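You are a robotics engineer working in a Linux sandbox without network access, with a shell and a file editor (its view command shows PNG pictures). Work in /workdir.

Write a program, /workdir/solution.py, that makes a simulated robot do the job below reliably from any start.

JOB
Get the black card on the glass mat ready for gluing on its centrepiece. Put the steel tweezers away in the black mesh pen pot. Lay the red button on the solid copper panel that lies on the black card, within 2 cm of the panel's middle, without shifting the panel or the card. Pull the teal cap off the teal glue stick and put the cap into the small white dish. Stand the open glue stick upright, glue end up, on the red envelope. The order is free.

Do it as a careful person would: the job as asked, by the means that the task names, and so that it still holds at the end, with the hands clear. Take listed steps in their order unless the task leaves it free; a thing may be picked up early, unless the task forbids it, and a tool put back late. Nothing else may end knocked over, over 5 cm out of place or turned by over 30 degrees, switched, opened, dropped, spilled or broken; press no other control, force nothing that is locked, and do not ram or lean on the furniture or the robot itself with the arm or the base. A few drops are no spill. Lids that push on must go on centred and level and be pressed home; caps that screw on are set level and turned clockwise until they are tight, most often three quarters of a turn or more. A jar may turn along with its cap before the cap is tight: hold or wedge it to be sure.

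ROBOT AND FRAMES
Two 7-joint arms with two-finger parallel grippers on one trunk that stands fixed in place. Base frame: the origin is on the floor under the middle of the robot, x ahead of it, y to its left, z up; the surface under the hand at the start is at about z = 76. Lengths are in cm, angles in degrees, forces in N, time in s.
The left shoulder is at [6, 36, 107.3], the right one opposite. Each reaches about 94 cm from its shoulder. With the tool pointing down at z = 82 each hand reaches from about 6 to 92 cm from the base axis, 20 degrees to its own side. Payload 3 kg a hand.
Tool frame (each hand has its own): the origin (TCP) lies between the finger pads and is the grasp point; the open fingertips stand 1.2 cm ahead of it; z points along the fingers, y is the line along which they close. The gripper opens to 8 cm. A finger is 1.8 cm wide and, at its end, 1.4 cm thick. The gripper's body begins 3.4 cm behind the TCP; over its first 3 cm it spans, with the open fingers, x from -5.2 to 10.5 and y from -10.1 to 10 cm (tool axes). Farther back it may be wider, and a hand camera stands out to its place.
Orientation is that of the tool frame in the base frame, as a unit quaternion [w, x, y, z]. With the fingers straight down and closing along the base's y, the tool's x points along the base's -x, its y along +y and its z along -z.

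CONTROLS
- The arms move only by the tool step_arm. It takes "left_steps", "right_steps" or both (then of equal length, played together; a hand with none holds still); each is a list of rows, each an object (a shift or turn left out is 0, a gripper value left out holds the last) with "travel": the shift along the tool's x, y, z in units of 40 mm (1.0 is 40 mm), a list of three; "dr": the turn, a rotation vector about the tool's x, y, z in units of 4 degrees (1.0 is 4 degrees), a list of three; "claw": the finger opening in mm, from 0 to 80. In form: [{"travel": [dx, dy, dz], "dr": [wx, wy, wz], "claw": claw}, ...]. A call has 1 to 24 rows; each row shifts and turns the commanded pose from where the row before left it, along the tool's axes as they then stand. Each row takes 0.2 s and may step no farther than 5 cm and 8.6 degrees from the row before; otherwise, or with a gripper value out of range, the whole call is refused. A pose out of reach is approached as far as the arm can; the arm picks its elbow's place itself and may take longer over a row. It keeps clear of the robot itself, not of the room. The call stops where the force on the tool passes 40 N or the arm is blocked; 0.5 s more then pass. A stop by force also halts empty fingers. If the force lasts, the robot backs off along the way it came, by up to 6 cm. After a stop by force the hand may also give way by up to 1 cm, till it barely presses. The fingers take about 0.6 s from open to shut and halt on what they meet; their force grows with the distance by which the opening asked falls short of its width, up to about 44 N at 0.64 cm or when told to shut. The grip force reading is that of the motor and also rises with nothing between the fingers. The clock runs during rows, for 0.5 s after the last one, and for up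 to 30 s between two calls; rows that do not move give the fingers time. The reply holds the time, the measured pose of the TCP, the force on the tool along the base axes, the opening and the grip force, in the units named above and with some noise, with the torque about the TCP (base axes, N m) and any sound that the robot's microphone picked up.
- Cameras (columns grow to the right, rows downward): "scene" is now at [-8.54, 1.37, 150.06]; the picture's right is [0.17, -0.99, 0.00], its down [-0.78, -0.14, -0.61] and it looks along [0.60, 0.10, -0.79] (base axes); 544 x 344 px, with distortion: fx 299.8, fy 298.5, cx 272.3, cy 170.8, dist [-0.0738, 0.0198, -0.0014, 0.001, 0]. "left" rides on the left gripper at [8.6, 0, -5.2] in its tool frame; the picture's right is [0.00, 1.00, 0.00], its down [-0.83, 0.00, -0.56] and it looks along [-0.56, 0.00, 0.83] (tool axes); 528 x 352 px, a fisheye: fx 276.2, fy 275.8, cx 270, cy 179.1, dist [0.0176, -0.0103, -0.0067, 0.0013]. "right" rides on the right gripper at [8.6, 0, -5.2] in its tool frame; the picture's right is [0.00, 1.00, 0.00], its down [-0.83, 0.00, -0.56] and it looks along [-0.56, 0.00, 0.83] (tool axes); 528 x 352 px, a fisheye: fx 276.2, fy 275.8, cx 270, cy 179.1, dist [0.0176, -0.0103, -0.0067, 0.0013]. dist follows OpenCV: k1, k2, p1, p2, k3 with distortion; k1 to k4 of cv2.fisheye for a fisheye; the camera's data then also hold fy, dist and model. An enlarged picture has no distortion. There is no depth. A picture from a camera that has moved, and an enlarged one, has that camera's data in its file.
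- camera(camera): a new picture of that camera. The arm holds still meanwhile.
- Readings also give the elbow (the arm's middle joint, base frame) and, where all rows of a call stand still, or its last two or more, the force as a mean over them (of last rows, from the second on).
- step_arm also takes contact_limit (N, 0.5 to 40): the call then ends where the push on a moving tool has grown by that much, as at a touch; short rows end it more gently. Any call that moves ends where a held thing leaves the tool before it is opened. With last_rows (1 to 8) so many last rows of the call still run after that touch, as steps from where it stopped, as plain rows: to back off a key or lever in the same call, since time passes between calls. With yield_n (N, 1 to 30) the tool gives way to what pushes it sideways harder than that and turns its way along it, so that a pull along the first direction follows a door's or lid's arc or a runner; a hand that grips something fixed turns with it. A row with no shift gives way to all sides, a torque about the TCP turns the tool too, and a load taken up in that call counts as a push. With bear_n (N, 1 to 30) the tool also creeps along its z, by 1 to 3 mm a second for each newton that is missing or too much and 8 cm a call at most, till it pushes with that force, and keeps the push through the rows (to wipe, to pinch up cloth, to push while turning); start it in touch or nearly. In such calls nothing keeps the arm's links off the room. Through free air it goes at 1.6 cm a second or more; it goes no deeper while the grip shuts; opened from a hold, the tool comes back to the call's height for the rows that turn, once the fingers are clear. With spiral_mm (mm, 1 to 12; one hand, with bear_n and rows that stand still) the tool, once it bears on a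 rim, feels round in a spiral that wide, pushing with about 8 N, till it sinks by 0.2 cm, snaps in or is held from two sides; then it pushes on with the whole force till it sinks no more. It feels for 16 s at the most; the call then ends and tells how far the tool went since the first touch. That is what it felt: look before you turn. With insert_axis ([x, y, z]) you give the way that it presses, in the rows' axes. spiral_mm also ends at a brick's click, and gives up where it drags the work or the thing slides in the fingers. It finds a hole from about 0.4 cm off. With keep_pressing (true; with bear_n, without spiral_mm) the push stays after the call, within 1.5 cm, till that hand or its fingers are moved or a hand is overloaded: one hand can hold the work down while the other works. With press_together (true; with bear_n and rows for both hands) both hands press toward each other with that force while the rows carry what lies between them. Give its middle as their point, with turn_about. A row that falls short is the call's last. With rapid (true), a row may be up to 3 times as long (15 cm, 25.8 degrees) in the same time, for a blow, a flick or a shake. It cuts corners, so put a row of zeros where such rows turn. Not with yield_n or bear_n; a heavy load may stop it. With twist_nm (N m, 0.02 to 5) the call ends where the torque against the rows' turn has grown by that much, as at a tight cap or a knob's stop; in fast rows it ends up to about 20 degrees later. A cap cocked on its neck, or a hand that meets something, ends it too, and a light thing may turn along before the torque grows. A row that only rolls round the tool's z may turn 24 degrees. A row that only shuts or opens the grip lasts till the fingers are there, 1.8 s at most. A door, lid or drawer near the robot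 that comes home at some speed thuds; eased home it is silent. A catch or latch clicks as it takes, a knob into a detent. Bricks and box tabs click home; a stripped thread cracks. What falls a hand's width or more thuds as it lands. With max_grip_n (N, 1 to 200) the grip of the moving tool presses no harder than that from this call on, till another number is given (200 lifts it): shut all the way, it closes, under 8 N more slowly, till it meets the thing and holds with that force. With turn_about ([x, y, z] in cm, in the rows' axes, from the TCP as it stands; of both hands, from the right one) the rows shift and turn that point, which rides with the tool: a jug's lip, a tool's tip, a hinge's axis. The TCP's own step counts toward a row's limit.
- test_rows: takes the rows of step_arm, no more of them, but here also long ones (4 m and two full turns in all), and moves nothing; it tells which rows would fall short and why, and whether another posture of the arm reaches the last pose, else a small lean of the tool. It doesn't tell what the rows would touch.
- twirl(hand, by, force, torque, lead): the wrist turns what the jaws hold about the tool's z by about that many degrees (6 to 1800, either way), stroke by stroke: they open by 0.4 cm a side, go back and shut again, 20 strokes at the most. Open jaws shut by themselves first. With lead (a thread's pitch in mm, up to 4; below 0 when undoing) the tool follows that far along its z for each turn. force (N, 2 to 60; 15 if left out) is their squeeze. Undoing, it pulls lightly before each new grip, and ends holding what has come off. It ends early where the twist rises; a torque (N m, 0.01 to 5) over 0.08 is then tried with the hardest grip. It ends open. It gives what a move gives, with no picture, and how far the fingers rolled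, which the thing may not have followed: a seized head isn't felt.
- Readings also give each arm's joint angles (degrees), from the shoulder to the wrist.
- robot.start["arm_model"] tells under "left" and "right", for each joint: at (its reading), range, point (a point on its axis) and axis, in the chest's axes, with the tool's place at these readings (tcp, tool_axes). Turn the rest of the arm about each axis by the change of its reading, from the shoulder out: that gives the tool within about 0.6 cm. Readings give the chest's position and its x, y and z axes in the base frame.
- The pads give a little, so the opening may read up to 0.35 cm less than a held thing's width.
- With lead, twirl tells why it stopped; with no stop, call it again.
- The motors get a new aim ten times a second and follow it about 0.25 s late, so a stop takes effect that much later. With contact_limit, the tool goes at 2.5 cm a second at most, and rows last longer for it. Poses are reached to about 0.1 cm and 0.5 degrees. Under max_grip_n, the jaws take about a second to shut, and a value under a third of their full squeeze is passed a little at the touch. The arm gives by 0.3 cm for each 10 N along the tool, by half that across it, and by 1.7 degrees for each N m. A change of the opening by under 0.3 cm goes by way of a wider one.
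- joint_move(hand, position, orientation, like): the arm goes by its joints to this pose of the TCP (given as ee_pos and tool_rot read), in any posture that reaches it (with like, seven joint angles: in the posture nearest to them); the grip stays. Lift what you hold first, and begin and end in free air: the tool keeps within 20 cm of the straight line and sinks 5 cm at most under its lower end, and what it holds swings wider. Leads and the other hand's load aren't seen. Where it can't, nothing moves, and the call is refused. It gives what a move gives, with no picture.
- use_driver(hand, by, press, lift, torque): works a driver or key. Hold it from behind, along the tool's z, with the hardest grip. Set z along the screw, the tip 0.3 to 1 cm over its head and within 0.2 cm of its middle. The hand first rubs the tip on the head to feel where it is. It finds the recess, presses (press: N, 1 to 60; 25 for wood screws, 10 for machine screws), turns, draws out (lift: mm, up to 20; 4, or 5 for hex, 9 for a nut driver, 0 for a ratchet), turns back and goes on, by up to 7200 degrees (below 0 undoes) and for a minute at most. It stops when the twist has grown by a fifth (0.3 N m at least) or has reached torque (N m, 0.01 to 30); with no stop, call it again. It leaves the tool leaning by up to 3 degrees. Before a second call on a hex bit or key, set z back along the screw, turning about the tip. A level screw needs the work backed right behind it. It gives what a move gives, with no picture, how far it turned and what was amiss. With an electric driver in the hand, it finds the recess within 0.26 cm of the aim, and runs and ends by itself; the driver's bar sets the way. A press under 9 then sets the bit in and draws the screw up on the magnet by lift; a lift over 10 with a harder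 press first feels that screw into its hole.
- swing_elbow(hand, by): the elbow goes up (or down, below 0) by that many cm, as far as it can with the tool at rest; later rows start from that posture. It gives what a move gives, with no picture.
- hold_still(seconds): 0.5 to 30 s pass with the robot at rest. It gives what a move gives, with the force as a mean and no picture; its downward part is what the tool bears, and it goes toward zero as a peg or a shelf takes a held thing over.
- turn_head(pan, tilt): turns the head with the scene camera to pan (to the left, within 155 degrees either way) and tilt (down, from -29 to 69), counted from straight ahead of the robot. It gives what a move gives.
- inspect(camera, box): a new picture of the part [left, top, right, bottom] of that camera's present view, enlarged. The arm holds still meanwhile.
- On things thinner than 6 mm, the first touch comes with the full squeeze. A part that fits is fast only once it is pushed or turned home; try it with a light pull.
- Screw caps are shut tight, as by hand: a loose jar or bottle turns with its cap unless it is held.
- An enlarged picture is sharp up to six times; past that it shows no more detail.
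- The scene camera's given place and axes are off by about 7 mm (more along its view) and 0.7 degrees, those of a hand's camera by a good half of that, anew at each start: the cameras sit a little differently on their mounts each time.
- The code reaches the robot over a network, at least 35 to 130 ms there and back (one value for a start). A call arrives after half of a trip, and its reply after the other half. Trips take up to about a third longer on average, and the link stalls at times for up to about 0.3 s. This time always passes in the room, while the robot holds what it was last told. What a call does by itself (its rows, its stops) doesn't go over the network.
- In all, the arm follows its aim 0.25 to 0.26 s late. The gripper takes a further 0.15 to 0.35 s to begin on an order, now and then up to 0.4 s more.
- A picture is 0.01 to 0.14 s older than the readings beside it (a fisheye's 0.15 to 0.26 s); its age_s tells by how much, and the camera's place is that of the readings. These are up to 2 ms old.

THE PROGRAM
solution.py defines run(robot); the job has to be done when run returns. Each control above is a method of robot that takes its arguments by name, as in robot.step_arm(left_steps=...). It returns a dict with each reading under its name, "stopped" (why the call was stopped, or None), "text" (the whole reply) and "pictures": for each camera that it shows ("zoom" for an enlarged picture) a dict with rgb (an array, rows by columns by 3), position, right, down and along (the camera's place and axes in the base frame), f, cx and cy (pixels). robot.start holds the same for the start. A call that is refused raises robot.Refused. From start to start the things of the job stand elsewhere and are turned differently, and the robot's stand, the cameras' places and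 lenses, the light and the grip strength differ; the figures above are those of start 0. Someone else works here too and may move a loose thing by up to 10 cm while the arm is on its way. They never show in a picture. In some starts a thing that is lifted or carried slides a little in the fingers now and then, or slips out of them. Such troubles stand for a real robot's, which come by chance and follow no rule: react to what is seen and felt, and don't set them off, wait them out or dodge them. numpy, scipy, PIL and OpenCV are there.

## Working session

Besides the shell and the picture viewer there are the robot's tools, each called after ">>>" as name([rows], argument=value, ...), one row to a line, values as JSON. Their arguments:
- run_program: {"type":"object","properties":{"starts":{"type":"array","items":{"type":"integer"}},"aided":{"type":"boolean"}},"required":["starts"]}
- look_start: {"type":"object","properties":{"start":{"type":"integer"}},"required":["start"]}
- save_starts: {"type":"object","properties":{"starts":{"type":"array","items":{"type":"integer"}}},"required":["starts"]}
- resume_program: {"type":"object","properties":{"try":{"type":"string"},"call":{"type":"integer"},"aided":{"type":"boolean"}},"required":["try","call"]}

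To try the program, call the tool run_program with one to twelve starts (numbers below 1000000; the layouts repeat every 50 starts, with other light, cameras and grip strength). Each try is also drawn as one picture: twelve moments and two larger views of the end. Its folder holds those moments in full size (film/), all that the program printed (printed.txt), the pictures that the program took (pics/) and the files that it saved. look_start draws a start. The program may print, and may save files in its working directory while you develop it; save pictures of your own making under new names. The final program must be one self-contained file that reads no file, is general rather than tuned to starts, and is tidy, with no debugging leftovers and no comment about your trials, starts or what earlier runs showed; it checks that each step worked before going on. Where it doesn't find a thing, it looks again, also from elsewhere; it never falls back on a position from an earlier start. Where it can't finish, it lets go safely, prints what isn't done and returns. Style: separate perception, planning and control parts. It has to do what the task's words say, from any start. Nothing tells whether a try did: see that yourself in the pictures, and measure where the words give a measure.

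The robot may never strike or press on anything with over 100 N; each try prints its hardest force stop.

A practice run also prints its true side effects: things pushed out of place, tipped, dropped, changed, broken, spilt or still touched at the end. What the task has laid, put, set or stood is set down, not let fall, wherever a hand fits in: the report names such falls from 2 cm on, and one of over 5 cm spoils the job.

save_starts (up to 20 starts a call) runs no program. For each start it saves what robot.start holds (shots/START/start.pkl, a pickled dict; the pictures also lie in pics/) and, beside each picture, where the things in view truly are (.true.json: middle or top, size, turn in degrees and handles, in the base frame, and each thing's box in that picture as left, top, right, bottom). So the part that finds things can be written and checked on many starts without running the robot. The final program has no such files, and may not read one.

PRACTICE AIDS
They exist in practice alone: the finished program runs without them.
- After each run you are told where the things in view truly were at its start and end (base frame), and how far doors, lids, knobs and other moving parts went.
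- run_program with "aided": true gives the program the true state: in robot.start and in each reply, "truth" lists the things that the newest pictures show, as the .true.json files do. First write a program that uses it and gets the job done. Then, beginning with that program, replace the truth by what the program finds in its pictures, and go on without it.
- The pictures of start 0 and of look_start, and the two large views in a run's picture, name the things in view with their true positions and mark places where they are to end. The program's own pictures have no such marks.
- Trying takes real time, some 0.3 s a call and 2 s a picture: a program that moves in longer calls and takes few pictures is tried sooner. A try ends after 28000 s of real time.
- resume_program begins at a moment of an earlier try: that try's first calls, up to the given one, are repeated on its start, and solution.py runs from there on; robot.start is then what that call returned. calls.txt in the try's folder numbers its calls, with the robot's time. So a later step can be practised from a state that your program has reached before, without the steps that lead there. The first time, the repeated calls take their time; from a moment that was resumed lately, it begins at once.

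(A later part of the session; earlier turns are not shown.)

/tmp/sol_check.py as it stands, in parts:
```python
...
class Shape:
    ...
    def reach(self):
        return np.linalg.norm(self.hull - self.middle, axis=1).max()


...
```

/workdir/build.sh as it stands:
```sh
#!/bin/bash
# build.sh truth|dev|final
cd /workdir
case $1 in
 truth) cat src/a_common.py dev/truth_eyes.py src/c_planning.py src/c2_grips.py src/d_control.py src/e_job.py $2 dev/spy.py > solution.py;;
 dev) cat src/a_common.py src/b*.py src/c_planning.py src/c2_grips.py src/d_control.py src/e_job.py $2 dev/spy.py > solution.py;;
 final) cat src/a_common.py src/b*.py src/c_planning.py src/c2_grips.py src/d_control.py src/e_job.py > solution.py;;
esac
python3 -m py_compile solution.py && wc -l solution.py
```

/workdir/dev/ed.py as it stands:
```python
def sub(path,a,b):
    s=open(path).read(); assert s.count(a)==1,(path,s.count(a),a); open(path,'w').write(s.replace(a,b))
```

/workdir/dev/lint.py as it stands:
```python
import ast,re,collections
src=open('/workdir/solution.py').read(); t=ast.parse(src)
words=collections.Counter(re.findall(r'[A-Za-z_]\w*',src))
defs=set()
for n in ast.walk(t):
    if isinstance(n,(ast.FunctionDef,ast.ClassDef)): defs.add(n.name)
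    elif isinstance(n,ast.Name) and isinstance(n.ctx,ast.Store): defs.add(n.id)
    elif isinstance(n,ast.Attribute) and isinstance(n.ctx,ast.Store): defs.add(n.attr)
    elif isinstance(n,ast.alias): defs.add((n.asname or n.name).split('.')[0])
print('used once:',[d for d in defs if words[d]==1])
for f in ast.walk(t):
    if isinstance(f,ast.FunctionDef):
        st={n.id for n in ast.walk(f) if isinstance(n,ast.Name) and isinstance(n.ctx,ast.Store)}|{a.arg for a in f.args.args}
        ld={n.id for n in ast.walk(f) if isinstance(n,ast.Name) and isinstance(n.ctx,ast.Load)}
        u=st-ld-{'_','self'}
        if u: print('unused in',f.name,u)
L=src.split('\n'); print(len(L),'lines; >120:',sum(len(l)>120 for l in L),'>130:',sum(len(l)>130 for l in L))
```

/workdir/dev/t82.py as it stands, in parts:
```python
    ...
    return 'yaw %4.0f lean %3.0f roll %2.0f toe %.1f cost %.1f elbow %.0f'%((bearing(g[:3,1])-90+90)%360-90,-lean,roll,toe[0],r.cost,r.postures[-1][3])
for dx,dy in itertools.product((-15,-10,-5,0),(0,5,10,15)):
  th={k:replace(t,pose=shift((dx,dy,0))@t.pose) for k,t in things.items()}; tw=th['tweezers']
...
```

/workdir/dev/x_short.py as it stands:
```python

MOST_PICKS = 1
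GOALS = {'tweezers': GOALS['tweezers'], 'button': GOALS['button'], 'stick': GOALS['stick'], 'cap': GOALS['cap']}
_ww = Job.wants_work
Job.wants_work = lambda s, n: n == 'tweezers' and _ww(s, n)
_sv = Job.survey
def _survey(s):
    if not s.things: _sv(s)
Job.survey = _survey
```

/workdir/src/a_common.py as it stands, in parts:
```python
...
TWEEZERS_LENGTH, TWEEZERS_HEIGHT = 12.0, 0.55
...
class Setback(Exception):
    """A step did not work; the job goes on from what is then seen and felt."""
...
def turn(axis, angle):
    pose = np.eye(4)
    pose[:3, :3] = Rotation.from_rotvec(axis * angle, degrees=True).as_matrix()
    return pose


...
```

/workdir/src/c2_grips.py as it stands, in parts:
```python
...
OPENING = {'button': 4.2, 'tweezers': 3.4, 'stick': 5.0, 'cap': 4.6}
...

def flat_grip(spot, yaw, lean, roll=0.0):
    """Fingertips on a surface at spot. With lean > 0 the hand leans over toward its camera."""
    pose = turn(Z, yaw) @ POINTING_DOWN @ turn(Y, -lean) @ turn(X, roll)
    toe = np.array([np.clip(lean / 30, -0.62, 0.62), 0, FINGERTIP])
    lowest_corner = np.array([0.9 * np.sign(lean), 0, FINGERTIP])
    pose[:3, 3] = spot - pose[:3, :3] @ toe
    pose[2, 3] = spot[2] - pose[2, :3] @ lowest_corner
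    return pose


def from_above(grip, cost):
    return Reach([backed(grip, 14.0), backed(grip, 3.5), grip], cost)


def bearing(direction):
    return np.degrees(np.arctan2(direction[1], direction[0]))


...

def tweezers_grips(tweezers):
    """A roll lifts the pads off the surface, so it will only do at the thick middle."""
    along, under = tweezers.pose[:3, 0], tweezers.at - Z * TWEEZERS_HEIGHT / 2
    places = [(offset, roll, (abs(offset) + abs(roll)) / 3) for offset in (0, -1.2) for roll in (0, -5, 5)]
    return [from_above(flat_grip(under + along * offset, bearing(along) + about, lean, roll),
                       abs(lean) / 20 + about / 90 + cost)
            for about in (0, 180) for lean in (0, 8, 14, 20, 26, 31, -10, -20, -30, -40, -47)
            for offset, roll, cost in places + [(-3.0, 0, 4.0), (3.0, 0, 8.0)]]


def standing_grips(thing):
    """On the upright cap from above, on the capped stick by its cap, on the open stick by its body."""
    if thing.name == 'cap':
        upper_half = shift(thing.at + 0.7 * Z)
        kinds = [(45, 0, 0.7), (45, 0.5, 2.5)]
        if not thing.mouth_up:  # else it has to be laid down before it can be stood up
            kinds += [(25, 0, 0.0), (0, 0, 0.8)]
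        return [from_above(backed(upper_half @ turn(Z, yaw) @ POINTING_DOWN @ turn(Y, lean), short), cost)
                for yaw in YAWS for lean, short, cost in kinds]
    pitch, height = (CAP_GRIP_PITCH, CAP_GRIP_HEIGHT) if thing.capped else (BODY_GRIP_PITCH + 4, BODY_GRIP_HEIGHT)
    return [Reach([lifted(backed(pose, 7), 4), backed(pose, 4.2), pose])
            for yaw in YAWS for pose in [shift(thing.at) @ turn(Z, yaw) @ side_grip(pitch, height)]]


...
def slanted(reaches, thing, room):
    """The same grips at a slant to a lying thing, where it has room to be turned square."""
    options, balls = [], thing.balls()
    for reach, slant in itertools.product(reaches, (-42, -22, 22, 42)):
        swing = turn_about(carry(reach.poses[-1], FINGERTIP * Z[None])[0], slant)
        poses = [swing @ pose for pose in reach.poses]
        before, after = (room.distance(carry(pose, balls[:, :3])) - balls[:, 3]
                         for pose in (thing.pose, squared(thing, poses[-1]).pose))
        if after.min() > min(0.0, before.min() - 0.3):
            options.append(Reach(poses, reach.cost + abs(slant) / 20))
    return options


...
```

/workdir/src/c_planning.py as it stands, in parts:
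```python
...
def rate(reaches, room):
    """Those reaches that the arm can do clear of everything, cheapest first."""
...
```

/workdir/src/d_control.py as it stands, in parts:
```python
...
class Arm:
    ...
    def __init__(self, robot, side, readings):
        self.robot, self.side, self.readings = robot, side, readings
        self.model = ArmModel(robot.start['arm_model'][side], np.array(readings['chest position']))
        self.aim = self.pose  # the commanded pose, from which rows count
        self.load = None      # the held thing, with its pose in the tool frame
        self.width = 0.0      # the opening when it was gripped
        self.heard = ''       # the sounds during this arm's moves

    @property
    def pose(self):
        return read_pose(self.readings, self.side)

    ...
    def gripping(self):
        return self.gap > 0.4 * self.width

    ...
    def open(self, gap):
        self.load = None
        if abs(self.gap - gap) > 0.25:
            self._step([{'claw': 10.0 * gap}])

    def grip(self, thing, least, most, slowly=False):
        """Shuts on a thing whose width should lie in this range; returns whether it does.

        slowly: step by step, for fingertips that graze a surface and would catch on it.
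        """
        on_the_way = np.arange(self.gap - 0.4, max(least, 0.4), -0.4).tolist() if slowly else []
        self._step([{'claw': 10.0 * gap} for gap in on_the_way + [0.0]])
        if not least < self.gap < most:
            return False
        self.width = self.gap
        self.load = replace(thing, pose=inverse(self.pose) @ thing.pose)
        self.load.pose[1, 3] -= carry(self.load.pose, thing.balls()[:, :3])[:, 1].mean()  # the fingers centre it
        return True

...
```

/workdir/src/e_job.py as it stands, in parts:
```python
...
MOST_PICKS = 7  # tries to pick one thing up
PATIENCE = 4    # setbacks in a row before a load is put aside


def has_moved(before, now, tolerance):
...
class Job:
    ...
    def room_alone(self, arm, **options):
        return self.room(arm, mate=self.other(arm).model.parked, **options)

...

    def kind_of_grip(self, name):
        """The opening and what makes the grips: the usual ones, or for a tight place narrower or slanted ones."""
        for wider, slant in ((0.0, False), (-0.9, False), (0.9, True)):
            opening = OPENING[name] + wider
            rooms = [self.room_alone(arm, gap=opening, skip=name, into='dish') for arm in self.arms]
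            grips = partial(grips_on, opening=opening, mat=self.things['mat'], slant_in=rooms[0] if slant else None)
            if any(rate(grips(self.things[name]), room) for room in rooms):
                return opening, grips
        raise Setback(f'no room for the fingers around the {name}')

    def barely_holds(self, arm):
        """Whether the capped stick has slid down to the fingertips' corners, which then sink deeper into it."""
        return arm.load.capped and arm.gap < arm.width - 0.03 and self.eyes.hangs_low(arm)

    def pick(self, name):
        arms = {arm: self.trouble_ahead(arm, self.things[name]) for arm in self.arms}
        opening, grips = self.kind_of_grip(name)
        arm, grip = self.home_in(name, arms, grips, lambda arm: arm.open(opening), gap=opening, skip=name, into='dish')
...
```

```bash
cd /workdir && cp solution_final_1530.py solution.py; for s in 45 95 145 195; do echo == $s; grep -E "steel|^5[2-9] |^6[0-9] " runs/073_start$s/calls.log | grep -v camera | cut -c1-170 | head -16; done; echo; grep -h -E "pick>grip" runs/0[4-6]*/calls.log | awk '{for(i=1;i<=NF;i++) if($i=="gap") print $(i+1)}' | sort -n | uniq -c | head -30
```

```text
== 45
     locate steel 7.0 60 [ 91.74 -17.36  76.78] 0.58 / 0.60
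     locate steel 7.0 60 [ 91.65 -17.29  76.78] 0.68 / 0.60
     locate steel 7.0 60 [ 91.53 -17.18  76.78] 0.82 / 0.60
     locate steel 7.0 60 [ 91.73 -16.98  76.78] 0.83 / 0.60
53 t=119.7 step_arm _run_code>work>pick>creep right [90.87, -18.41, 78.84] gap 3.42 F [0.1, 0.1, 0.4] J [2, 80, 14, 41, 41, 38, 94]  
54 t=122.2 step_arm work>pick>feel_down>creep right [90.97, -18.38, 77.99] gap 3.42 F [0.0, 0.0, 0.6] J [2, 82, 14, 38, 41, 39, 95] stopped in row 10 (right hand): the fo
55 t=124.6 step_arm _run_code>work>pick>grip right [90.97, -18.38, 77.99] gap 1.12 F [0.2, 0.1, 0.3] J [2, 82, 14, 38, 41, 39, 95]  
56 t=126.4 step_arm work>pick>retreat>move right [90.93, -18.42, 85.59] gap 1.12 F [-0.5, 0.2, -0.4] J [1, 69, 14, 52, 42, 38, 96]  
57 t=133.3 step_arm hand_over_tweezers>meet>go_to>move right [43.95, -1.97, 89.75] gap 1.11 F [0.3, -0.6, -0.1] J [-30, 28, 55, 142, 99, 50, 16]  
58 t=134.3 step_arm hand_over_tweezers>meet>go_to>move right [43.96, -1.92, 85.77] gap 1.11 F [-0.1, -0.9, 0.0] J [-27, 36, 50, 139, 98, 47, 11]  
59 t=135.7 step_arm carry_on>hand_over_tweezers>meet>open left [35.99, 54.0, 99.99] gap 3.36 F [0.6, -0.6, -0.4] J [-24, -30, -8, 160, -5, 50, -27]  
60 t=137.5 joint_move meet>travel><genexpr>>swing left [42.39, 34.99, 95.98] gap 3.36 F [-0.5, -0.3, 0.4] J [-7, -17, -3, 156, 38, 55, 5]  
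61 t=139.3 joint_move meet>travel><genexpr>>swing left [43.96, 15.57, 94.48] gap 3.36 F [-0.2, -0.4, -0.1] J [6, -4, 5, 152, 82, 60, 36]  
62 t=140.5 step_arm carry_on>hand_over_tweezers>meet>move left [43.88, 10.37, 91.57] gap 3.36 F [-0.6, -0.2, 0.7] J [10, 3, 9, 149, 91, 55, 32]  
65 t=143.4 step_arm carry_on>hand_over_tweezers>meet>creep left [43.95, 7.77, 89.84] gap 3.36 F [-0.5, -0.7, -0.7] J [12, 7, 11, 147, 96, 52, 30]  
66 t=145.8 step_arm carry_on>hand_over_tweezers>meet>creep left [43.86, 4.26, 87.93] gap 3.36 F [-0.4, 0.1, 0.6] J [14, 12, 13, 143, 101, 49, 27]  
== 95
     locate steel 7.0 60 [ 91.79 -17.46  76.78] 0.52 / 0.60
     locate steel 7.0 60 [ 91.66 -17.29  76.78] 0.67 / 0.60
     locate steel 7.0 60 [ 91.54 -17.23  76.78] 0.81 / 0.60
     locate steel 7.0 60 [ 91.74 -17.03  76.78] 0.77 / 0.60
53 t=115.9 step_arm _run_code>work>pick>creep right [90.85, -18.45, 78.79] gap 3.38 F [0.1, -0.2, -0.4] J [2, 80, 14, 40, 41, 39, 94]  
54 t=118.4 step_arm work>pick>feel_down>creep right [90.95, -18.41, 77.99] gap 3.38 F [-0.7, -0.2, 0.3] J [2, 83, 14, 37, 40, 40, 95] stopped in row 10 (right hand): the 
55 t=121.3 step_arm _run_code>work>pick>grip right [90.95, -18.41, 77.99] gap 1.09 F [0.0, 0.4, 1.1] J [2, 83, 14, 37, 40, 40, 95]  
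56 t=123.2 step_arm work>pick>retreat>move right [90.89, -18.53, 85.67] gap 1.09 F [-0.6, 0.4, -0.3] J [1, 69, 14, 51, 42, 39, 95]  
57 t=126.7 step_arm hand_over_tweezers>meet>go_to>move right [84.18, -16.54, 91.63] gap 0.0 F [-1.2, -0.5, -0.3] J [-6, 50, 22, 80, 52, 34, 82] stopped in row 8 (right ha
58 t=128.4 joint_move swing>travel><genexpr>>swing right [76.28, -22.76, 93.64] gap 0.0 F [-0.2, 0.2, -0.1] J [-11, 32, 21, 103, 52, 32, 61]  
59 t=129.9 joint_move swing>travel><genexpr>>swing right [65.48, -29.86, 93.66] gap 0.0 F [0.4, -1.1, -0.1] J [-18, 15, 21, 126, 52, 30, 39]  
60 t=131.2 joint_move swing>travel><genexpr>>swing right [54.38, -40.28, 95.87] gap 0.0 F [-0.1, 0.1, -0.9] J [-22, -4, 15, 144, 34, 33, 17]  
61 t=132.7 joint_move swing>travel><genexpr>>swing right [40.06, -46.91, 97.93] gap 0.0 F [0.0, -1.2, 0.3] J [-20, -28, 0, 163, 10, 41, -2]  
62 t=134.1 joint_move swing>travel><genexpr>>swing right [35.96, -53.97, 100.01] gap 0.0 F [-0.8, 0.0, 0.2] J [-24, -31, -8, 160, -5, 50, -28]  
== 145
     locate steel 7.0 60 [ 91.79 -17.39  76.78] 0.58 / 0.60
     locate steel 7.0 60 [ 91.82 -17.18  76.78] 0.66 / 0.60
     locate steel 7.0 60 [ 91.76 -17.02  76.78] 0.80 / 0.60
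52 t=117.0 step_arm work>pick>home_in>creep right [89.49, -19.99, 80.74] gap 3.45 F [-0.7, 0.1, 0.8] J [3, 68, 11, 59, 39, 30, 97]  
     locate steel 7.0 60 [ 91.6  -17.31  76.78] 0.82 / 0.60
54 t=119.5 step_arm _run_code>work>pick>creep right [90.66, -18.56, 78.72] gap 3.45 F [-0.5, 0.0, 0.4] J [5, 76, 9, 47, 37, 32, 101]  
55 t=121.3 step_arm work>pick>feel_down>creep right [90.71, -18.51, 78.23] gap 3.42 F [-0.3, 0.0, 0.5] J [5, 77, 9, 46, 37, 32, 101] stopped in row 6 (right hand): the fo
56 t=129.0 step_arm _run_code>work>pick>grip right [90.82, -18.53, 78.19] gap 0.6 F [0.3, 0.3, 0.2] J [5, 78, 9, 45, 36, 33, 102]  
57 t=130.8 step_arm work>pick>retreat>move right [90.76, -18.51, 85.8] gap 0.6 F [-1.0, 0.4, 0.0] J [5, 66, 8, 56, 37, 34, 103]  
58 t=137.8 step_arm hand_over_tweezers>meet>go_to>move right [43.91, -1.79, 89.97] gap 0.6 F [0.4, -0.4, 0.6] J [-28, 23, 56, 143, 105, 44, 15]  
59 t=138.8 step_arm hand_over_tweezers>meet>go_to>move right [43.93, -2.0, 85.83] gap 0.6 F [-0.1, 0.1, 0.6] J [-24, 31, 51, 140, 104, 42, 8]  
60 t=140.2 step_arm carry_on>hand_over_tweezers>meet>open left [36.0, 54.03, 100.0] gap 3.33 F [-1.5, -0.3, 0.1] J [-23, -30, -8, 160, -5, 51, -27]  
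61 t=142.1 joint_move meet>travel><genexpr>>swing left [42.4, 34.99, 95.97] gap 3.33 F [0.1, -0.6, 0.0] J [-7, -17, -3, 156, 38, 55, 5]  
62 t=143.9 joint_move meet>travel><genexpr>>swing left [43.95, 15.51, 94.5] gap 3.33 F [0.6, 0.0, -0.1] J [6, -4, 5, 152, 81, 60, 37]  
63 t=145.2 step_arm carry_on>hand_over_tweezers>meet>move left [44.19, 10.4, 91.58] gap 3.33 F [0.4, -0.4, 0.1] J [10, 3, 9, 149, 90, 55, 33]  
66 t=148.3 step_arm carry_on>hand_over_tweezers>meet>creep left [44.0, 7.1, 89.65] gap 3.33 F [-0.9, 0.2, -0.2] J [12, 8, 12, 146, 96, 52, 30]  
== 195
     locate steel 7.0 60 [ 91.7  -17.51  76.78] 0.57 / 0.60
     locate steel 7.0 60 [ 91.68 -17.4   76.78] 0.66 / 0.60
     locate steel 7.0 60 [ 91.52 -17.19  76.78] 0.83 / 0.60
     locate steel 7.0 60 [ 91.72 -16.94  76.78] 0.81 / 0.60
53 t=116.6 step_arm _run_code>work>pick>creep right [90.76, -18.41, 78.73] gap 3.39 F [0.8, -0.1, 0.6] J [2, 80, 14, 42, 41, 39, 94]  
54 t=118.9 step_arm work>pick>feel_down>creep right [90.86, -18.3, 77.99] gap 3.39 F [0.2, 0.1, 1.9] J [2, 82, 14, 39, 41, 39, 94] stopped in row 9 (right hand): the forc
55 t=121.3 step_arm _run_code>work>pick>grip right [90.84, -18.29, 77.99] gap 1.12 F [-0.4, -0.1, 0.5] J [2, 82, 14, 39, 41, 39, 94]  
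56 t=123.1 step_arm work>pick>retreat>move right [90.9, -18.28, 85.47] gap 1.12 F [-0.9, 0.1, -0.2] J [1, 70, 14, 51, 42, 39, 96]  
57 t=129.9 step_arm hand_over_tweezers>meet>go_to>move right [44.07, -2.14, 89.8] gap 0.25 F [0.4, 0.0, -1.1] J [-31, 28, 55, 142, 99, 50, 16]  
58 t=131.1 joint_move swing>travel><genexpr>>swing right [44.09, -2.08, 96.05] gap 0.25 F [0.0, -0.4, -0.2] J [-37, 13, 63, 144, 100, 57, 27]  
59 t=133.2 joint_move swing>travel><genexpr>>swing right [44.41, -30.66, 98.09] gap 0.25 F [-0.3, 0.9, 0.0] J [-30, -17, 25, 150, 46, 63, 4]  
60 t=135.2 joint_move swing>travel><genexpr>>swing right [35.99, -54.03, 99.95] gap 0.25 F [1.2, -0.4, -1.2] J [-24, -30, -8, 160, -5, 51, -27]  

      9 0.0
      1 0.01
      3 0.02
      1 0.04
      2 0.62
      3 0.63
      1 1.09
      1 1.14
      1 1.15
      1 1.16
      3 1.17
      2 1.18
      1 2.02
      1 2.05
      1 2.06
      1 2.27
      1 2.43
      1 2.44
      1 2.45
```

```bash
cd /workdir && python3 - <<'E'
import sys; sys.path.insert(0,'dev')
from ed import sub
s=open('src/c2_grips.py').read()
a=s.index('def tweezers_grips'); b=s.index('def standing_grips')
s=s[:a]+'''def tweezers_grips(tweezers):
    along, under = tweezers.pose[:3, 0], tweezers.at - Z * TWEEZERS_HEIGHT / 2
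    return [from_above(flat_grip(under + along * offset, bearing(along) + about, lean),
                       abs(lean) / 20 + about / 90 + cost)
            for about in (0, 180) for lean in (0, 8, 14, 20, 26, 31, -10, -20, -30)
            for offset, cost in ((0, 0.0), (-1.2, 0.4), (-3.0, 4.0), (3.0, 8.0))]


'''+s[b:]
open('src/c2_grips.py','w').write(s)
sub('src/c2_grips.py','def flat_grip(spot, yaw, lean, roll=0.0):','def flat_grip(spot, yaw, lean):')
sub('src/c2_grips.py',' @ turn(Y, -lean) @ turn(X, roll)\n',' @ turn(Y, -lean)\n')
sub('src/d_control.py','''        self.width = 0.0      # the opening when it was gripped
''','''        self.width = 0.0      # the opening when it was gripped
        self.empty = 0.0      # the opening below which it is gone
''')
sub('src/d_control.py','return self.gap > 0.4 * self.width','return self.gap > self.empty')
sub('src/d_control.py','        self.width = self.gap\n','        self.width, self.empty = self.gap, min(least, 0.4 * self.gap)\n')
E
./build.sh dev dev/x_short.py
```

```text
2249 solution.py
```

>>> run_program(starts=[45,95,145,195], aided=true)

```text
start 45: the program ran to its end; ended at 199 s after 93 calls; force stops 0; side effects: none; picture: runs/074_start45/film.png
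truly, at the start (base frame, cm): steel craft tweezers middle [91.6, -17.2, 76.8], turned -122.0 degrees; pen pot middle [59.5, 2.0, 80.9], turned -72.0 degrees; button middle [55.3, 11.6, 76.2], turned 144.0 degrees; copper spacer panel middle [73.7, 4.5, 76.6], turned -93.0 degrees; glue stick middle [60.0, -23.0, 80.3], turned -90.0 degrees; small dish middle [71.4, -18.3, 77.7], turned 29.0 degrees; red envelope middle [42.3, 27.5, 76.0], turned 92.0 degrees; glue stick cap middle [60.0, -23.0, 84.1], turned -90.0 degrees; yellow gel pen cap middle [60.1, -1.6, 86.8], turned -72.0 degrees; red gel pen cap middle [61.1, -1.2, 86.7], turned -72.0 degrees; red gel pen middle [60.2, 1.5, 82.3], turned -72.0 degrees; yellow gel pen middle [59.2, 1.1, 82.3], turned -72.0 degrees; white background panel middle [76.5, -35.0, 76.0], turned -92.0 degrees; black card panel middle [73.7, 4.7, 76.5], turned -94.0 degrees
truly, at the end (base frame, cm): steel craft tweezers middle [59.1, 3.8, 81.4], turned -162.0 degrees; pen pot middle [59.5, 2.0, 80.9], turned -72.0 degrees; button middle [55.3, 11.6, 76.2], turned 144.0 degrees; copper spacer panel middle [73.7, 4.5, 76.6], turned -93.0 degrees; glue stick middle [60.0, -23.0, 80.3], turned -90.0 degrees; small dish middle [71.4, -18.3, 77.7], turned 29.0 degrees; red envelope middle [42.3, 27.5, 76.0], turned 92.0 degrees; craft glue bottle middle [57.7, -67.0, 77.5], turned -90.0 degrees; glue stick cap middle [60.0, -23.0, 84.1], turned -90.0 degrees; cream card base middle [72.5, -50.5, 76.0], turned -88.0 degrees
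truly, parts that move: tweezer leg turns from 0 (shut) to 4 (open) degrees: -0 at the start, -0 to -0 on the way, -0 at the end; sliding press bed slides from 0 (shut) to 170 (open) mm: 0 at the start, 0 to 0 on the way, 0 at the end; press crank turns from 0 (shut) to 360 (open) degrees: 0 at the start, 0 to 0 on the way, 0 at the end
[53] things have changed on the way to the tweezers; planning anew
[62] holding the tweezers
[91] set the tweezers down
[93] done: the tweezers in the pen pot
[93] NOT done: the button on the middle of the copper panel
[93] NOT done: the open glue stick upright on the envelope
[93] NOT done: the cap in the dish
[93] cpu 30.9

start 95: the program ran to its end; ended at 185 s after 88 calls; force stops 0; side effects: none; picture: runs/074_start95/film.png
truly, at the start (base frame, cm): steel craft tweezers middle [91.6, -17.2, 76.8], turned -122.0 degrees; pen pot middle [59.5, 2.0, 80.9], turned -72.0 degrees; button middle [55.3, 11.6, 76.2], turned 144.0 degrees; copper spacer panel middle [73.7, 4.5, 76.6], turned -93.0 degrees; glue stick middle [60.0, -23.0, 80.3], turned -90.0 degrees; small dish middle [71.4, -18.3, 77.7], turned 29.0 degrees; red envelope middle [42.3, 27.5, 76.0], turned 92.0 degrees; red gel pen cap middle [61.1, -1.2, 86.7], turned -72.0 degrees; yellow gel pen cap middle [60.1, -1.6, 86.8], turned -72.0 degrees; glue stick cap middle [60.0, -23.0, 84.1], turned -90.0 degrees; red gel pen middle [60.2, 1.5, 82.3], turned -72.0 degrees; yellow gel pen middle [59.2, 1.1, 82.3], turned -72.0 degrees; black card panel middle [73.7, 4.7, 76.5], turned -94.0 degrees; clear glue cap middle [87.7, 16.1, 78.1], turned -90.0 degrees; glass craft mat middle [84.1, 4.7, 76.2], turned -90.0 degrees; white background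 panel middle [76.5, -35.0, 76.0], turned -92.0 degrees
truly, at the end (base frame, cm): steel craft tweezers middle [58.4, -0.2, 82.1], turned 129.0 degrees; pen pot middle [59.5, 2.0, 80.9], turned -72.0 degrees; button middle [55.3, 11.6, 76.2], turned 144.0 degrees; copper spacer panel middle [73.7, 4.5, 76.6], turned -93.0 degrees; glue stick middle [60.0, -23.0, 80.3], turned -90.0 degrees; small dish middle [71.4, -18.3, 77.7], turned 29.0 degrees; red envelope middle [42.3, 27.5, 76.0], turned 92.0 degrees; craft glue bottle middle [57.7, -67.0, 77.5], turned -90.0 degrees; glue stick cap middle [60.0, -23.0, 84.1], turned -90.0 degrees; cream card base middle [72.5, -50.5, 76.0], turned -88.0 degrees
truly, parts that move: tweezer leg turns from 0 (shut) to 4 (open) degrees: -0 at the start, -0 to -0 on the way, -0 at the end; sliding press bed slides from 0 (shut) to 170 (open) mm: 0 at the start, 0 to 0 on the way, 0 at the end; press crank turns from 0 (shut) to 360 (open) degrees: 0 at the start, 0 to 0 on the way, 0 at the end
[57] holding the tweezers
[86] set the tweezers down
[88] done: the tweezers in the pen pot
[88] NOT done: the button on the middle of the copper panel
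[88] NOT done: the open glue stick upright on the envelope
[88] NOT done: the cap in the dish
[88] cpu 28.6

start 145: the program ran to its end; ended at 191 s after 88 calls; force stops 0; side effects: none; picture: runs/074_start145/film.png
truly, at the start (base frame, cm): steel craft tweezers middle [91.6, -17.2, 76.8], turned -122.0 degrees; pen pot middle [59.5, 2.0, 80.9], turned -72.0 degrees; button middle [55.3, 11.6, 76.2], turned 144.0 degrees; copper spacer panel middle [73.7, 4.5, 76.6], turned -93.0 degrees; glue stick middle [60.0, -23.0, 80.3], turned -90.0 degrees; small dish middle [71.4, -18.3, 77.7], turned 29.0 degrees; red envelope middle [42.3, 27.5, 76.0], turned 92.0 degrees; glue stick cap middle [60.0, -23.0, 84.1], turned -90.0 degrees; yellow gel pen cap middle [60.1, -1.6, 86.8], turned -72.0 degrees; red gel pen cap middle [61.1, -1.2, 86.7], turned -72.0 degrees; yellow gel pen middle [59.2, 1.1, 82.3], turned -72.0 degrees; red gel pen middle [60.2, 1.5, 82.3], turned -72.0 degrees; black card panel middle [73.7, 4.7, 76.5], turned -94.0 degrees; short lamp head middle [85.8, -32.5, 133.6], turned to 0.0 degrees (shut -60.0, open 60.0)
truly, at the end (base frame, cm): steel craft tweezers middle [58.6, -0.2, 82.0], turned 130.0 degrees; pen pot middle [59.5, 2.0, 80.9], turned -72.0 degrees; button middle [55.3, 11.6, 76.2], turned 144.0 degrees; copper spacer panel middle [73.7, 4.5, 76.6], turned -93.0 degrees; glue stick middle [60.0, -23.0, 80.3], turned -90.0 degrees; small dish middle [71.4, -18.3, 77.7], turned 29.0 degrees; red envelope middle [42.3, 27.5, 76.0], turned 92.0 degrees; craft glue bottle middle [57.7, -67.0, 77.5], turned -90.0 degrees; glue stick cap middle [60.0, -23.0, 84.1], turned -90.0 degrees; cream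 card base middle [72.5, -50.5, 76.0], turned -88.0 degrees
truly, parts that move: short lamp head turns from -60 (shut) to 60 (open) degrees: 0 at the start, 0 to 0 on the way, 0 at the end; tweezer leg turns from 0 (shut) to 4 (open) degrees: -0 at the start, -0 to -0 on the way, -0 at the end; sliding press bed slides from 0 (shut) to 170 (open) mm: 0 at the start, 0 to 0 on the way, 0 at the end; press crank turns from 0 (shut) to 360 (open) degrees: 0 at the start, 0 to 0 on the way, 0 at the end
[57] holding the tweezers
[86] set the tweezers down
[88] done: the tweezers in the pen pot
[88] NOT done: the button on the middle of the copper panel
[88] NOT done: the open glue stick upright on the envelope
[88] NOT done: the cap in the dish
[88] cpu 28.1

start 195: the program ran to its end; ended at 145 s after 64 calls; force stops 0; side effects: none; picture: runs/074_start195/film.png
truly, at the start (base frame, cm): steel craft tweezers middle [91.6, -17.1, 76.8], turned -122.0 degrees; pen pot middle [59.5, 2.0, 80.9], turned -72.0 degrees; button middle [55.3, 11.6, 76.2], turned 144.0 degrees; copper spacer panel middle [73.7, 4.5, 76.6], turned -93.0 degrees; glue stick middle [60.0, -23.0, 80.3], turned -90.0 degrees; small dish middle [71.4, -18.3, 77.7], turned 29.0 degrees; red envelope middle [42.3, 27.5, 76.0], turned 92.0 degrees; glue stick cap middle [60.0, -23.0, 84.1], turned -90.0 degrees; short lamp head middle [85.8, -32.5, 133.6], turned to 0.0 degrees (shut -60.0, open 60.0); red gel pen cap middle [61.1, -1.2, 86.7], turned -72.0 degrees; yellow gel pen cap middle [60.1, -1.6, 86.8], turned -72.0 degrees; red gel pen middle [60.2, 1.5, 82.3], turned -72.0 degrees; yellow gel pen middle [59.2, 1.1, 82.3], turned -72.0 degrees; black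 card panel middle [73.7, 4.7, 76.5], turned -94.0 degrees; clear glue cap middle [87.7, 16.1, 78.1], turned -90.0 degrees
truly, at the end (base frame, cm): steel craft tweezers middle [60.4, 2.7, 86.0], turned -45.0 degrees; pen pot middle [59.5, 2.0, 80.9], turned -73.0 degrees; button middle [55.3, 11.6, 76.2], turned 144.0 degrees; copper spacer panel middle [73.7, 4.5, 76.6], turned -93.0 degrees; glue stick middle [60.0, -23.0, 80.3], turned -90.0 degrees; small dish middle [71.4, -18.3, 77.7], turned 29.0 degrees; red envelope middle [42.3, 27.5, 76.0], turned 92.0 degrees; craft glue bottle middle [57.7, -67.0, 77.5], turned -90.0 degrees; glue stick cap middle [60.0, -23.0, 84.1], turned -90.0 degrees; cream card base middle [72.5, -50.5, 76.0], turned -88.0 degrees
truly, parts that move: short lamp head turns from -60 (shut) to 60 (open) degrees: 0 at the start, 0 to 0 on the way, 0 at the end; tweezer leg turns from 0 (shut) to 4 (open) degrees: -0 at the start, -0 to -0 on the way, -0 at the end; sliding press bed slides from 0 (shut) to 170 (open) mm: 0 at the start, 0 to 0 on the way, 0 at the end; press crank turns from 0 (shut) to 360 (open) degrees: 0 at the start, 0 to 0 on the way, 0 at the end
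[57] holding the tweezers
[58] heard thud
[58] setback: the tweezers slipped out of the fingers
[64] NOT done: the tweezers in the pen pot
[64] NOT done: the button on the middle of the copper panel
[64] NOT done: the open glue stick upright on the envelope
[64] NOT done: the cap in the dish
[64] cpu 28.2
```

```bash
cd /workdir && cp solution_final_1530.py solution.py; for s in 45 95 145 195; do echo == $s; grep -E "steel|^5[2-9] |^6[0-4] " runs/074_start$s/calls.log | grep -v camera | cut -c1-230 | head -18; done
```

```text
== 45
     locate steel 7.0 60 [ 91.72 -17.35  76.78] 0.58 / 0.60
     locate steel 7.0 60 [ 91.66 -17.29  76.78] 0.69 / 0.60
     locate steel 7.0 60 [ 91.53 -17.43  76.78] 0.85 / 0.60
52 t=120.6 step_arm work>pick>home_in>creep right [89.26, -19.4, 80.89] gap 4.31 F [0.3, 0.0, -0.2] J [4, 67, 10, 61, 13, 25, -41]  
     locate steel 7.0 60 [ 90.95 -20.25  76.78] 0.63 / 0.60
54 t=123.0 step_arm work>pick>home_in>move right [85.07, -22.69, 89.94] gap 4.31 F [-0.9, -0.2, -0.1] J [-2, 47, 14, 84, 15, 23, -45]  
55 t=125.2 step_arm pick>home_in>go_to>move right [84.96, -24.36, 89.99] gap 4.31 F [0.4, 0.0, 0.6] J [-3, 46, 14, 85, 16, 23, -46]  
     locate steel 7.0 60 [ 90.79 -20.3   76.78] 0.84 / 0.60
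57 t=130.7 step_arm work>pick>home_in>creep right [89.13, -21.24, 80.76] gap 4.31 F [0.5, -0.6, -0.4] J [2, 66, 11, 64, 13, 24, -42]  
     locate steel 7.0 60 [ 90.9  -20.3   76.78] 0.72 / 0.60
59 t=133.2 step_arm _run_code>work>pick>creep right [90.71, -20.3, 78.57] gap 4.31 F [0.6, -0.1, -0.7] J [4, 75, 10, 50, 12, 29, -41]  
60 t=135.5 step_arm work>pick>feel_down>creep right [90.78, -20.29, 78.01] gap 4.31 F [1.8, -0.3, -0.3] J [4, 76, 10, 49, 12, 29, -41] stopped in row 8 (right hand): the force on the tool changed by as much as was asked; the comma
61 t=138.5 step_arm _run_code>work>pick>grip right [90.73, -20.23, 78.03] gap 1.15 F [-0.3, -0.5, -0.3] J [4, 76, 10, 49, 12, 29, -41]  
62 t=140.3 step_arm work>pick>retreat>move right [90.66, -20.18, 85.5] gap 1.15 F [0.1, -0.6, 0.2] J [4, 65, 10, 58, 12, 31, -39]  
63 t=147.4 step_arm hand_over_tweezers>meet>go_to>move right [43.9, -0.31, 92.66] gap 1.15 F [-0.5, 0.1, -1.2] J [-50, 62, 83, 150, 26, -5, -105]  
64 t=148.6 step_arm hand_over_tweezers>meet>go_to>move right [43.88, -0.42, 86.61] gap 1.15 F [0.8, -0.3, -0.5] J [-46, 70, 74, 148, 22, -9, -110]  
     locate steel 7.0 60 None 0.00 / 0.60
== 95
     locate steel 7.0 60 [ 91.7  -17.36  76.78] 0.53 / 0.60
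     locate steel 7.0 60 [ 91.61 -17.39  76.78] 0.66 / 0.60
     locate steel 7.0 60 [ 91.49 -17.38  76.78] 0.83 / 0.60
52 t=118.8 step_arm work>pick>home_in>creep right [89.12, -19.17, 80.96] gap 4.33 F [-0.2, -0.2, -0.7] J [3, 67, 12, 62, 11, 26, -40]  
     locate steel 7.0 60 [ 91.74 -17.23  76.78] 0.73 / 0.60
54 t=121.4 step_arm _run_code>work>pick>creep right [90.85, -18.05, 78.77] gap 4.33 F [-0.1, -0.5, 0.2] J [6, 77, 11, 46, 10, 31, -38]  
55 t=123.9 step_arm work>pick>feel_down>creep right [90.96, -18.05, 78.01] gap 4.33 F [0.4, 0.0, 1.0] J [6, 79, 11, 44, 10, 31, -38] stopped in row 10 (right hand): the force on the tool changed by as much as was asked; the comman
56 t=126.5 step_arm _run_code>work>pick>grip right [90.95, -17.95, 78.05] gap 1.11 F [-0.7, -0.2, -0.2] J [6, 79, 11, 44, 10, 32, -38]  
57 t=128.3 step_arm work>pick>retreat>move right [90.87, -18.1, 85.58] gap 1.11 F [-0.6, 0.7, 0.2] J [5, 67, 11, 54, 10, 32, -37]  
58 t=135.3 step_arm hand_over_tweezers>meet>go_to>move right [43.89, -1.77, 89.94] gap 1.11 F [-0.4, -0.4, 0.4] J [-51, 65, 78, 151, 18, -5, -103]  
59 t=136.3 step_arm hand_over_tweezers>meet>go_to>move right [43.9, -1.69, 86.0] gap 1.11 F [0.0, -0.8, -0.5] J [-48, 70, 72, 149, 15, -8, -106]  
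60 t=137.6 step_arm carry_on>hand_over_tweezers>meet>open left [35.98, 53.98, 99.99] gap 3.45 F [0.0, 0.0, 0.9] J [-23, -30, -8, 160, -5, 50, -27]  
61 t=139.4 joint_move meet>travel><genexpr>>swing left [42.27, 34.98, 96.04] gap 3.45 F [-0.2, 0.0, -0.9] J [-7, -17, -4, 156, 38, 55, 6]  
62 t=141.2 joint_move meet>travel><genexpr>>swing left [44.03, 15.57, 94.47] gap 3.45 F [-0.5, 0.7, -0.1] J [6, -4, 4, 152, 82, 60, 37]  
63 t=142.4 step_arm carry_on>hand_over_tweezers>meet>move left [44.11, 10.35, 91.68] gap 3.45 F [-0.5, 1.5, -0.8] J [10, 3, 9, 149, 91, 55, 33]  
     locate steel 7.0 60 None 0.00 / 0.60
== 145
     locate steel 7.0 60 [ 91.64 -17.64  76.78] 0.58 / 0.60
     locate steel 7.0 60 [ 91.77 -17.18  76.78] 0.65 / 0.60
     locate steel 7.0 60 [ 91.6  -17.26  76.78] 0.84 / 0.60
52 t=121.1 step_arm work>pick>home_in>creep right [89.28, -19.15, 81.11] gap 4.29 F [0.2, 0.4, -0.5] J [3, 67, 12, 61, 11, 26, -40]  
     locate steel 7.0 60 [ 91.81 -17.12  76.78] 0.74 / 0.60
54 t=123.8 step_arm _run_code>work>pick>creep right [90.89, -17.97, 78.66] gap 4.29 F [0.5, -1.0, -0.8] J [6, 77, 11, 46, 10, 31, -38]  
55 t=126.2 step_arm work>pick>feel_down>creep right [90.91, -17.91, 78.03] gap 4.29 F [0.2, 0.9, 0.6] J [6, 79, 11, 44, 10, 31, -38] stopped in row 9 (right hand): the force on the tool changed by as much as was asked; the command
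56 t=129.5 step_arm _run_code>work>pick>grip right [90.89, -17.94, 78.02] gap 1.09 F [-0.3, 0.3, 0.3] J [6, 79, 11, 44, 10, 31, -38]  
57 t=131.3 step_arm work>pick>retreat>move right [90.8, -18.12, 85.47] gap 1.09 F [-0.9, 0.2, -0.5] J [5, 67, 11, 55, 10, 32, -37]  
58 t=138.3 step_arm hand_over_tweezers>meet>go_to>move right [44.19, -1.45, 89.64] gap 1.09 F [0.9, 0.4, 0.0] J [-50, 65, 77, 150, 19, -5, -103]  
59 t=139.4 step_arm hand_over_tweezers>meet>go_to>move right [44.26, -1.48, 85.75] gap 1.09 F [0.0, 0.3, 0.0] J [-47, 70, 72, 148, 16, -7, -106]  
60 t=140.8 step_arm carry_on>hand_over_tweezers>meet>open left [36.01, 53.99, 100.01] gap 3.41 F [-0.2, -0.4, -0.6] J [-24, -30, -8, 160, -5, 51, -27]  
61 t=142.7 joint_move meet>travel><genexpr>>swing left [42.31, 34.98, 96.05] gap 3.41 F [0.3, 0.2, 0.4] J [-8, -17, -3, 156, 38, 55, 5]  
62 t=144.5 joint_move meet>travel><genexpr>>swing left [43.94, 15.53, 94.41] gap 3.41 F [-0.1, 0.3, 0.9] J [5, -4, 5, 152, 82, 60, 37]  
63 t=145.7 step_arm carry_on>hand_over_tweezers>meet>move left [43.81, 10.43, 91.53] gap 3.41 F [0.5, 0.7, 0.7] J [10, 3, 9, 149, 91, 55, 32]  
     locate steel 7.0 60 None 0.00 / 0.60
== 195
     locate steel 7.0 60 [ 91.72 -17.47  76.78] 0.59 / 0.60
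     locate steel 7.0 60 [ 91.78 -17.2   76.78] 0.67 / 0.60
     locate steel 7.0 60 [ 91.57 -17.29  76.78] 0.82 / 0.60
52 t=120.4 step_arm work>pick>home_in>creep right [89.18, -19.27, 81.16] gap 4.32 F [0.3, -0.1, 0.3] J [3, 67, 11, 62, 12, 25, -41]  
     locate steel 7.0 60 [ 91.72 -17.19  76.78] 0.75 / 0.60
54 t=122.7 step_arm _run_code>work>pick>creep right [90.72, -18.04, 78.81] gap 4.32 F [-0.4, 0.7, 0.2] J [6, 76, 10, 48, 11, 30, -39]  
55 t=125.5 step_arm work>pick>feel_down>creep right [90.79, -18.07, 78.02] gap 4.32 F [0.1, 0.7, 0.0] J [6, 78, 10, 46, 10, 30, -39] stopped in row 11 (right hand): the force on the tool changed by as much as was asked; the comman
56 t=128.6 step_arm _run_code>work>pick>grip right [90.84, -18.04, 78.03] gap 0.94 F [0.8, 0.6, 0.1] J [6, 78, 10, 45, 10, 30, -39]  
57 t=130.4 step_arm work>pick>retreat>move right [90.77, -18.14, 85.48] gap 0.94 F [0.1, -0.3, -0.2] J [5, 66, 10, 55, 10, 32, -38]  
58 t=136.2 step_arm hand_over_tweezers>meet>go_to>move right [57.93, -6.37, 91.96] gap 0.0 F [0.0, -0.7, 0.4] J [-45, 49, 73, 134, 30, 2, -94] stopped in row 19 (right hand): the held thing left the tool; the commanded pose is now
59 t=137.2 joint_move swing>travel><genexpr>>swing right [57.98, -6.29, 97.28] gap 0.0 F [0.4, -0.4, 0.2] J [-50, 42, 79, 134, 32, 7, -89]  
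60 t=138.6 joint_move swing>travel><genexpr>>swing right [57.02, -13.17, 98.52] gap 0.0 F [0.5, 0.5, -1.0] J [-60, 18, 81, 136, 40, 26, -87]  
61 t=140.0 joint_move swing>travel><genexpr>>swing right [54.76, -19.33, 97.97] gap 0.0 F [0.3, -0.3, -0.2] J [-69, -7, 82, 137, 51, 45, -86]  
62 t=141.9 joint_move swing>travel><genexpr>>swing right [51.05, -35.34, 98.62] gap 0.0 F [-0.7, -0.6, -0.2] J [-46, -13, 43, 143, 25, 50, -65]  
63 t=143.5 joint_move swing>travel><genexpr>>swing right [44.69, -47.67, 99.27] gap 0.0 F [-0.4, 0.1, -0.4] J [-30, -18, 13, 150, 6, 49, -44]  
64 t=144.8 joint_move swing>travel><genexpr>>swing right [35.97, -53.99, 99.98] gap 0.0 F [0.2, 0.3, 0.1] J [-24, -30, -8, 160, -5, 51, -27]  
```

View /workdir/runs/074_start195/film.png

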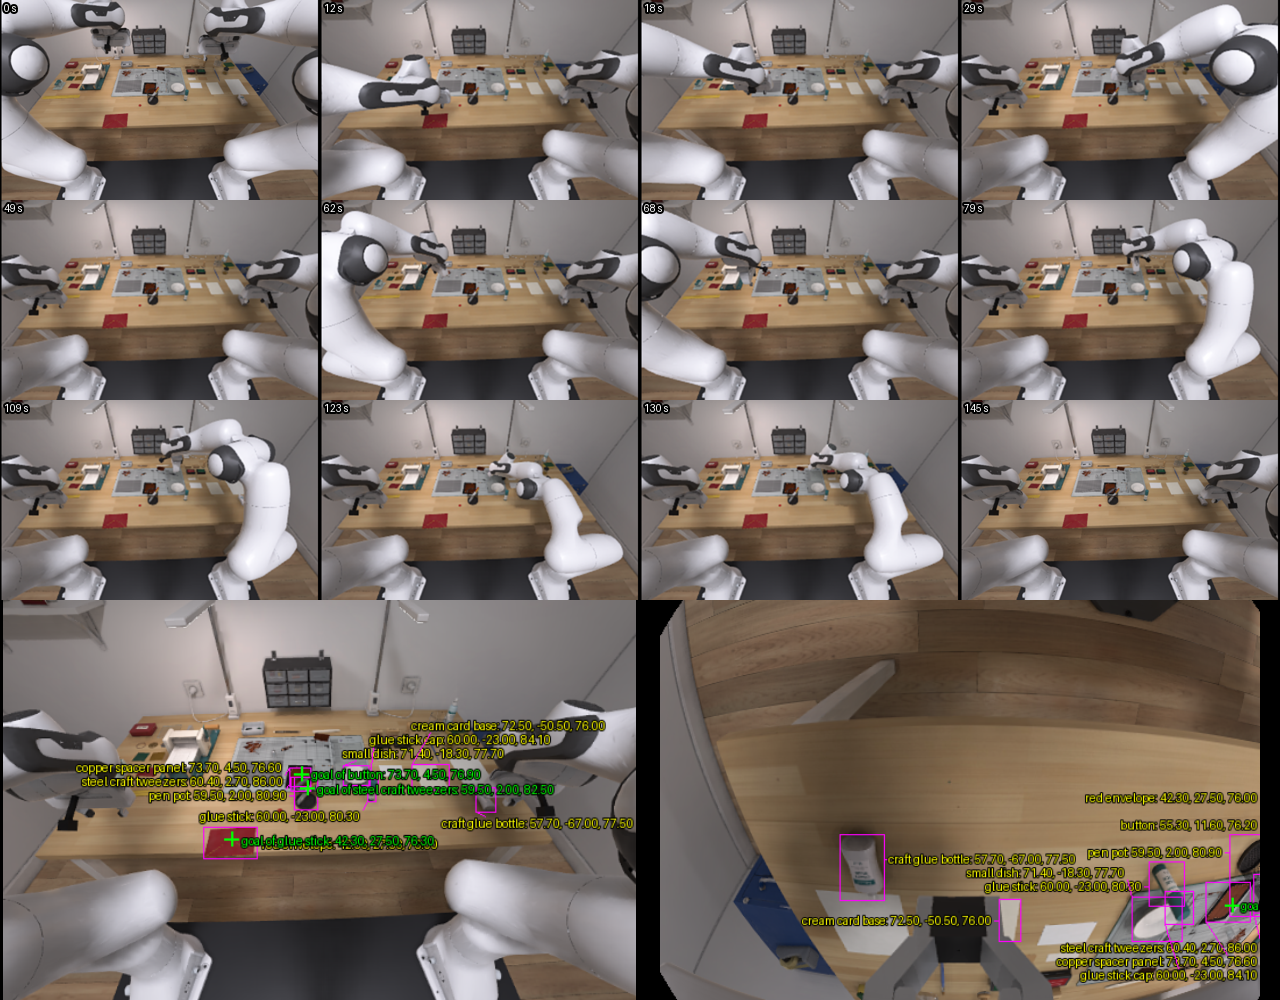

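```bash
cd /workdir && python3 - <<'E'
import sys; sys.path.insert(0,'dev')
from ed import sub
sub('src/c2_grips.py','''def tweezers_grips(tweezers):
''','''def tweezers_grips(tweezers):
    """Best at their wide middle: where they taper, the squeeze drives them out of the fingers."""
''')
sub('src/c2_grips.py','((0, 0.0), (-1.2, 0.4), (-3.0, 4.0), (3.0, 8.0))','((0, 0.0), (-1.2, 2.0), (-3.0, 5.0), (3.0, 8.0))')
sub('src/c2_grips.py','(-42, -22, 22, 42)','(-42, -32, -22, 22, 32, 42)')
E
sed -i 's/itertools.product((-15,-10,-5,0),(0,5,10,15))/[(-10,0),(-5,5),(-5,10),(-5,15),(-0.6,-0.6),(-0.3,-0.2),(0,0),(0.3,0.3),(0.6,0.6),(0,3)]/' dev/t82.py; dev/py dev/t82.py; ./build.sh dev dev/x_short.py
```

```text
[ 82. -17.]       right yaw    0 lean  -0 roll  0 toe 0.0 cost 0.4 elbow 56 n31 second [0.0, 0.3]
[ 87. -12.]       right yaw    0 lean  26 roll  0 toe 0.6 cost 1.8 elbow 50 n13 second [0.0, 0.3]
[87. -7.]       right yaw    0 lean  31 roll  0 toe 0.5 cost 2.1 elbow 46 n9 second [0.0, 0.3]
[87. -2.]       right yaw    0 lean  31 roll  0 toe -0.7 cost 4.6 elbow 40 n3 second [0.0, 0.3]
[ 91. -18.]       right yaw    0 lean  31 roll  0 toe -2.5 cost 7.4 elbow 44 n2 second [0.0, 0.3]
[ 91. -18.]       right yaw    0 lean  31 roll  0 toe -2.5 cost 7.8 elbow 40 n2 second [0.0, 0.3]
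[ 92. -17.]       
[ 92. -17.] slant right yaw  -32 lean  31 roll  0 toe 0.5 cost 4.1 elbow 43 n13 second [0.0, 0.3]
[ 92. -17.]       
[ 92. -17.] slant right yaw  -32 lean  31 roll  0 toe 0.5 cost 4.6 elbow 38 n9 second [0.0, 0.3]
[ 92. -17.]       
[ 92. -17.] slant right yaw  -32 lean  31 roll  0 toe -0.7 cost 6.0 elbow 44 n5 second [0.0, 0.3]
[ 92. -14.]       
[ 92. -14.] slant right yaw  -22 lean  31 roll  0 toe -0.7 cost 5.8 elbow 40 n5 second [0.0, 0.3]
2250 solution.py
```

```bash
cd /workdir && python3 - <<'E'
s=open('src/e_job.py').read()
a=s.index('    def kind_of_grip'); b=s.index('    def barely_holds')
s=s[:a]+'''    def kind_of_grip(self, name):
        """The opening and what makes the grips: the usual ones, or in a tight or far place narrower or slanted ones."""
        options = []
        for wider, slant in ((0.0, False), (-0.9, False), (0.9, True)):
            opening = OPENING[name] + wider
            rooms = [self.room_alone(arm, gap=opening, skip=name, into='dish') for arm in self.arms]
            grips = partial(grips_on, opening=opening, mat=self.things['mat'], slant_in=rooms[0] if slant else None)
            costs = [reach.cost for room in rooms for reach in rate(grips(self.things[name]), room)]
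            if costs:
                options.append((min(costs) + abs(wider), opening, grips))
                if name != 'tweezers' or min(costs) < POOR_GRIP:
                    break
        if not options:
            raise Setback(f'the fingers cannot get around the {name}')
        return min(options, key=lambda option: option[0])[1:]

'''+s[b:]
s=s.replace('''PATIENCE = 4    # setbacks in a row before a load is put aside
''','''PATIENCE = 4    # setbacks in a row before a load is put aside
POOR_GRIP = 4   # the cost from which a better grip on the tweezers is looked for
''')
open('src/e_job.py','w').write(s)
E
./build.sh final && python3 dev/lint.py; ./build.sh dev dev/x_short.py
```

```text
2179 solution.py
used once: []
2180 lines; >120: 0 >130: 0
2257 solution.py
```

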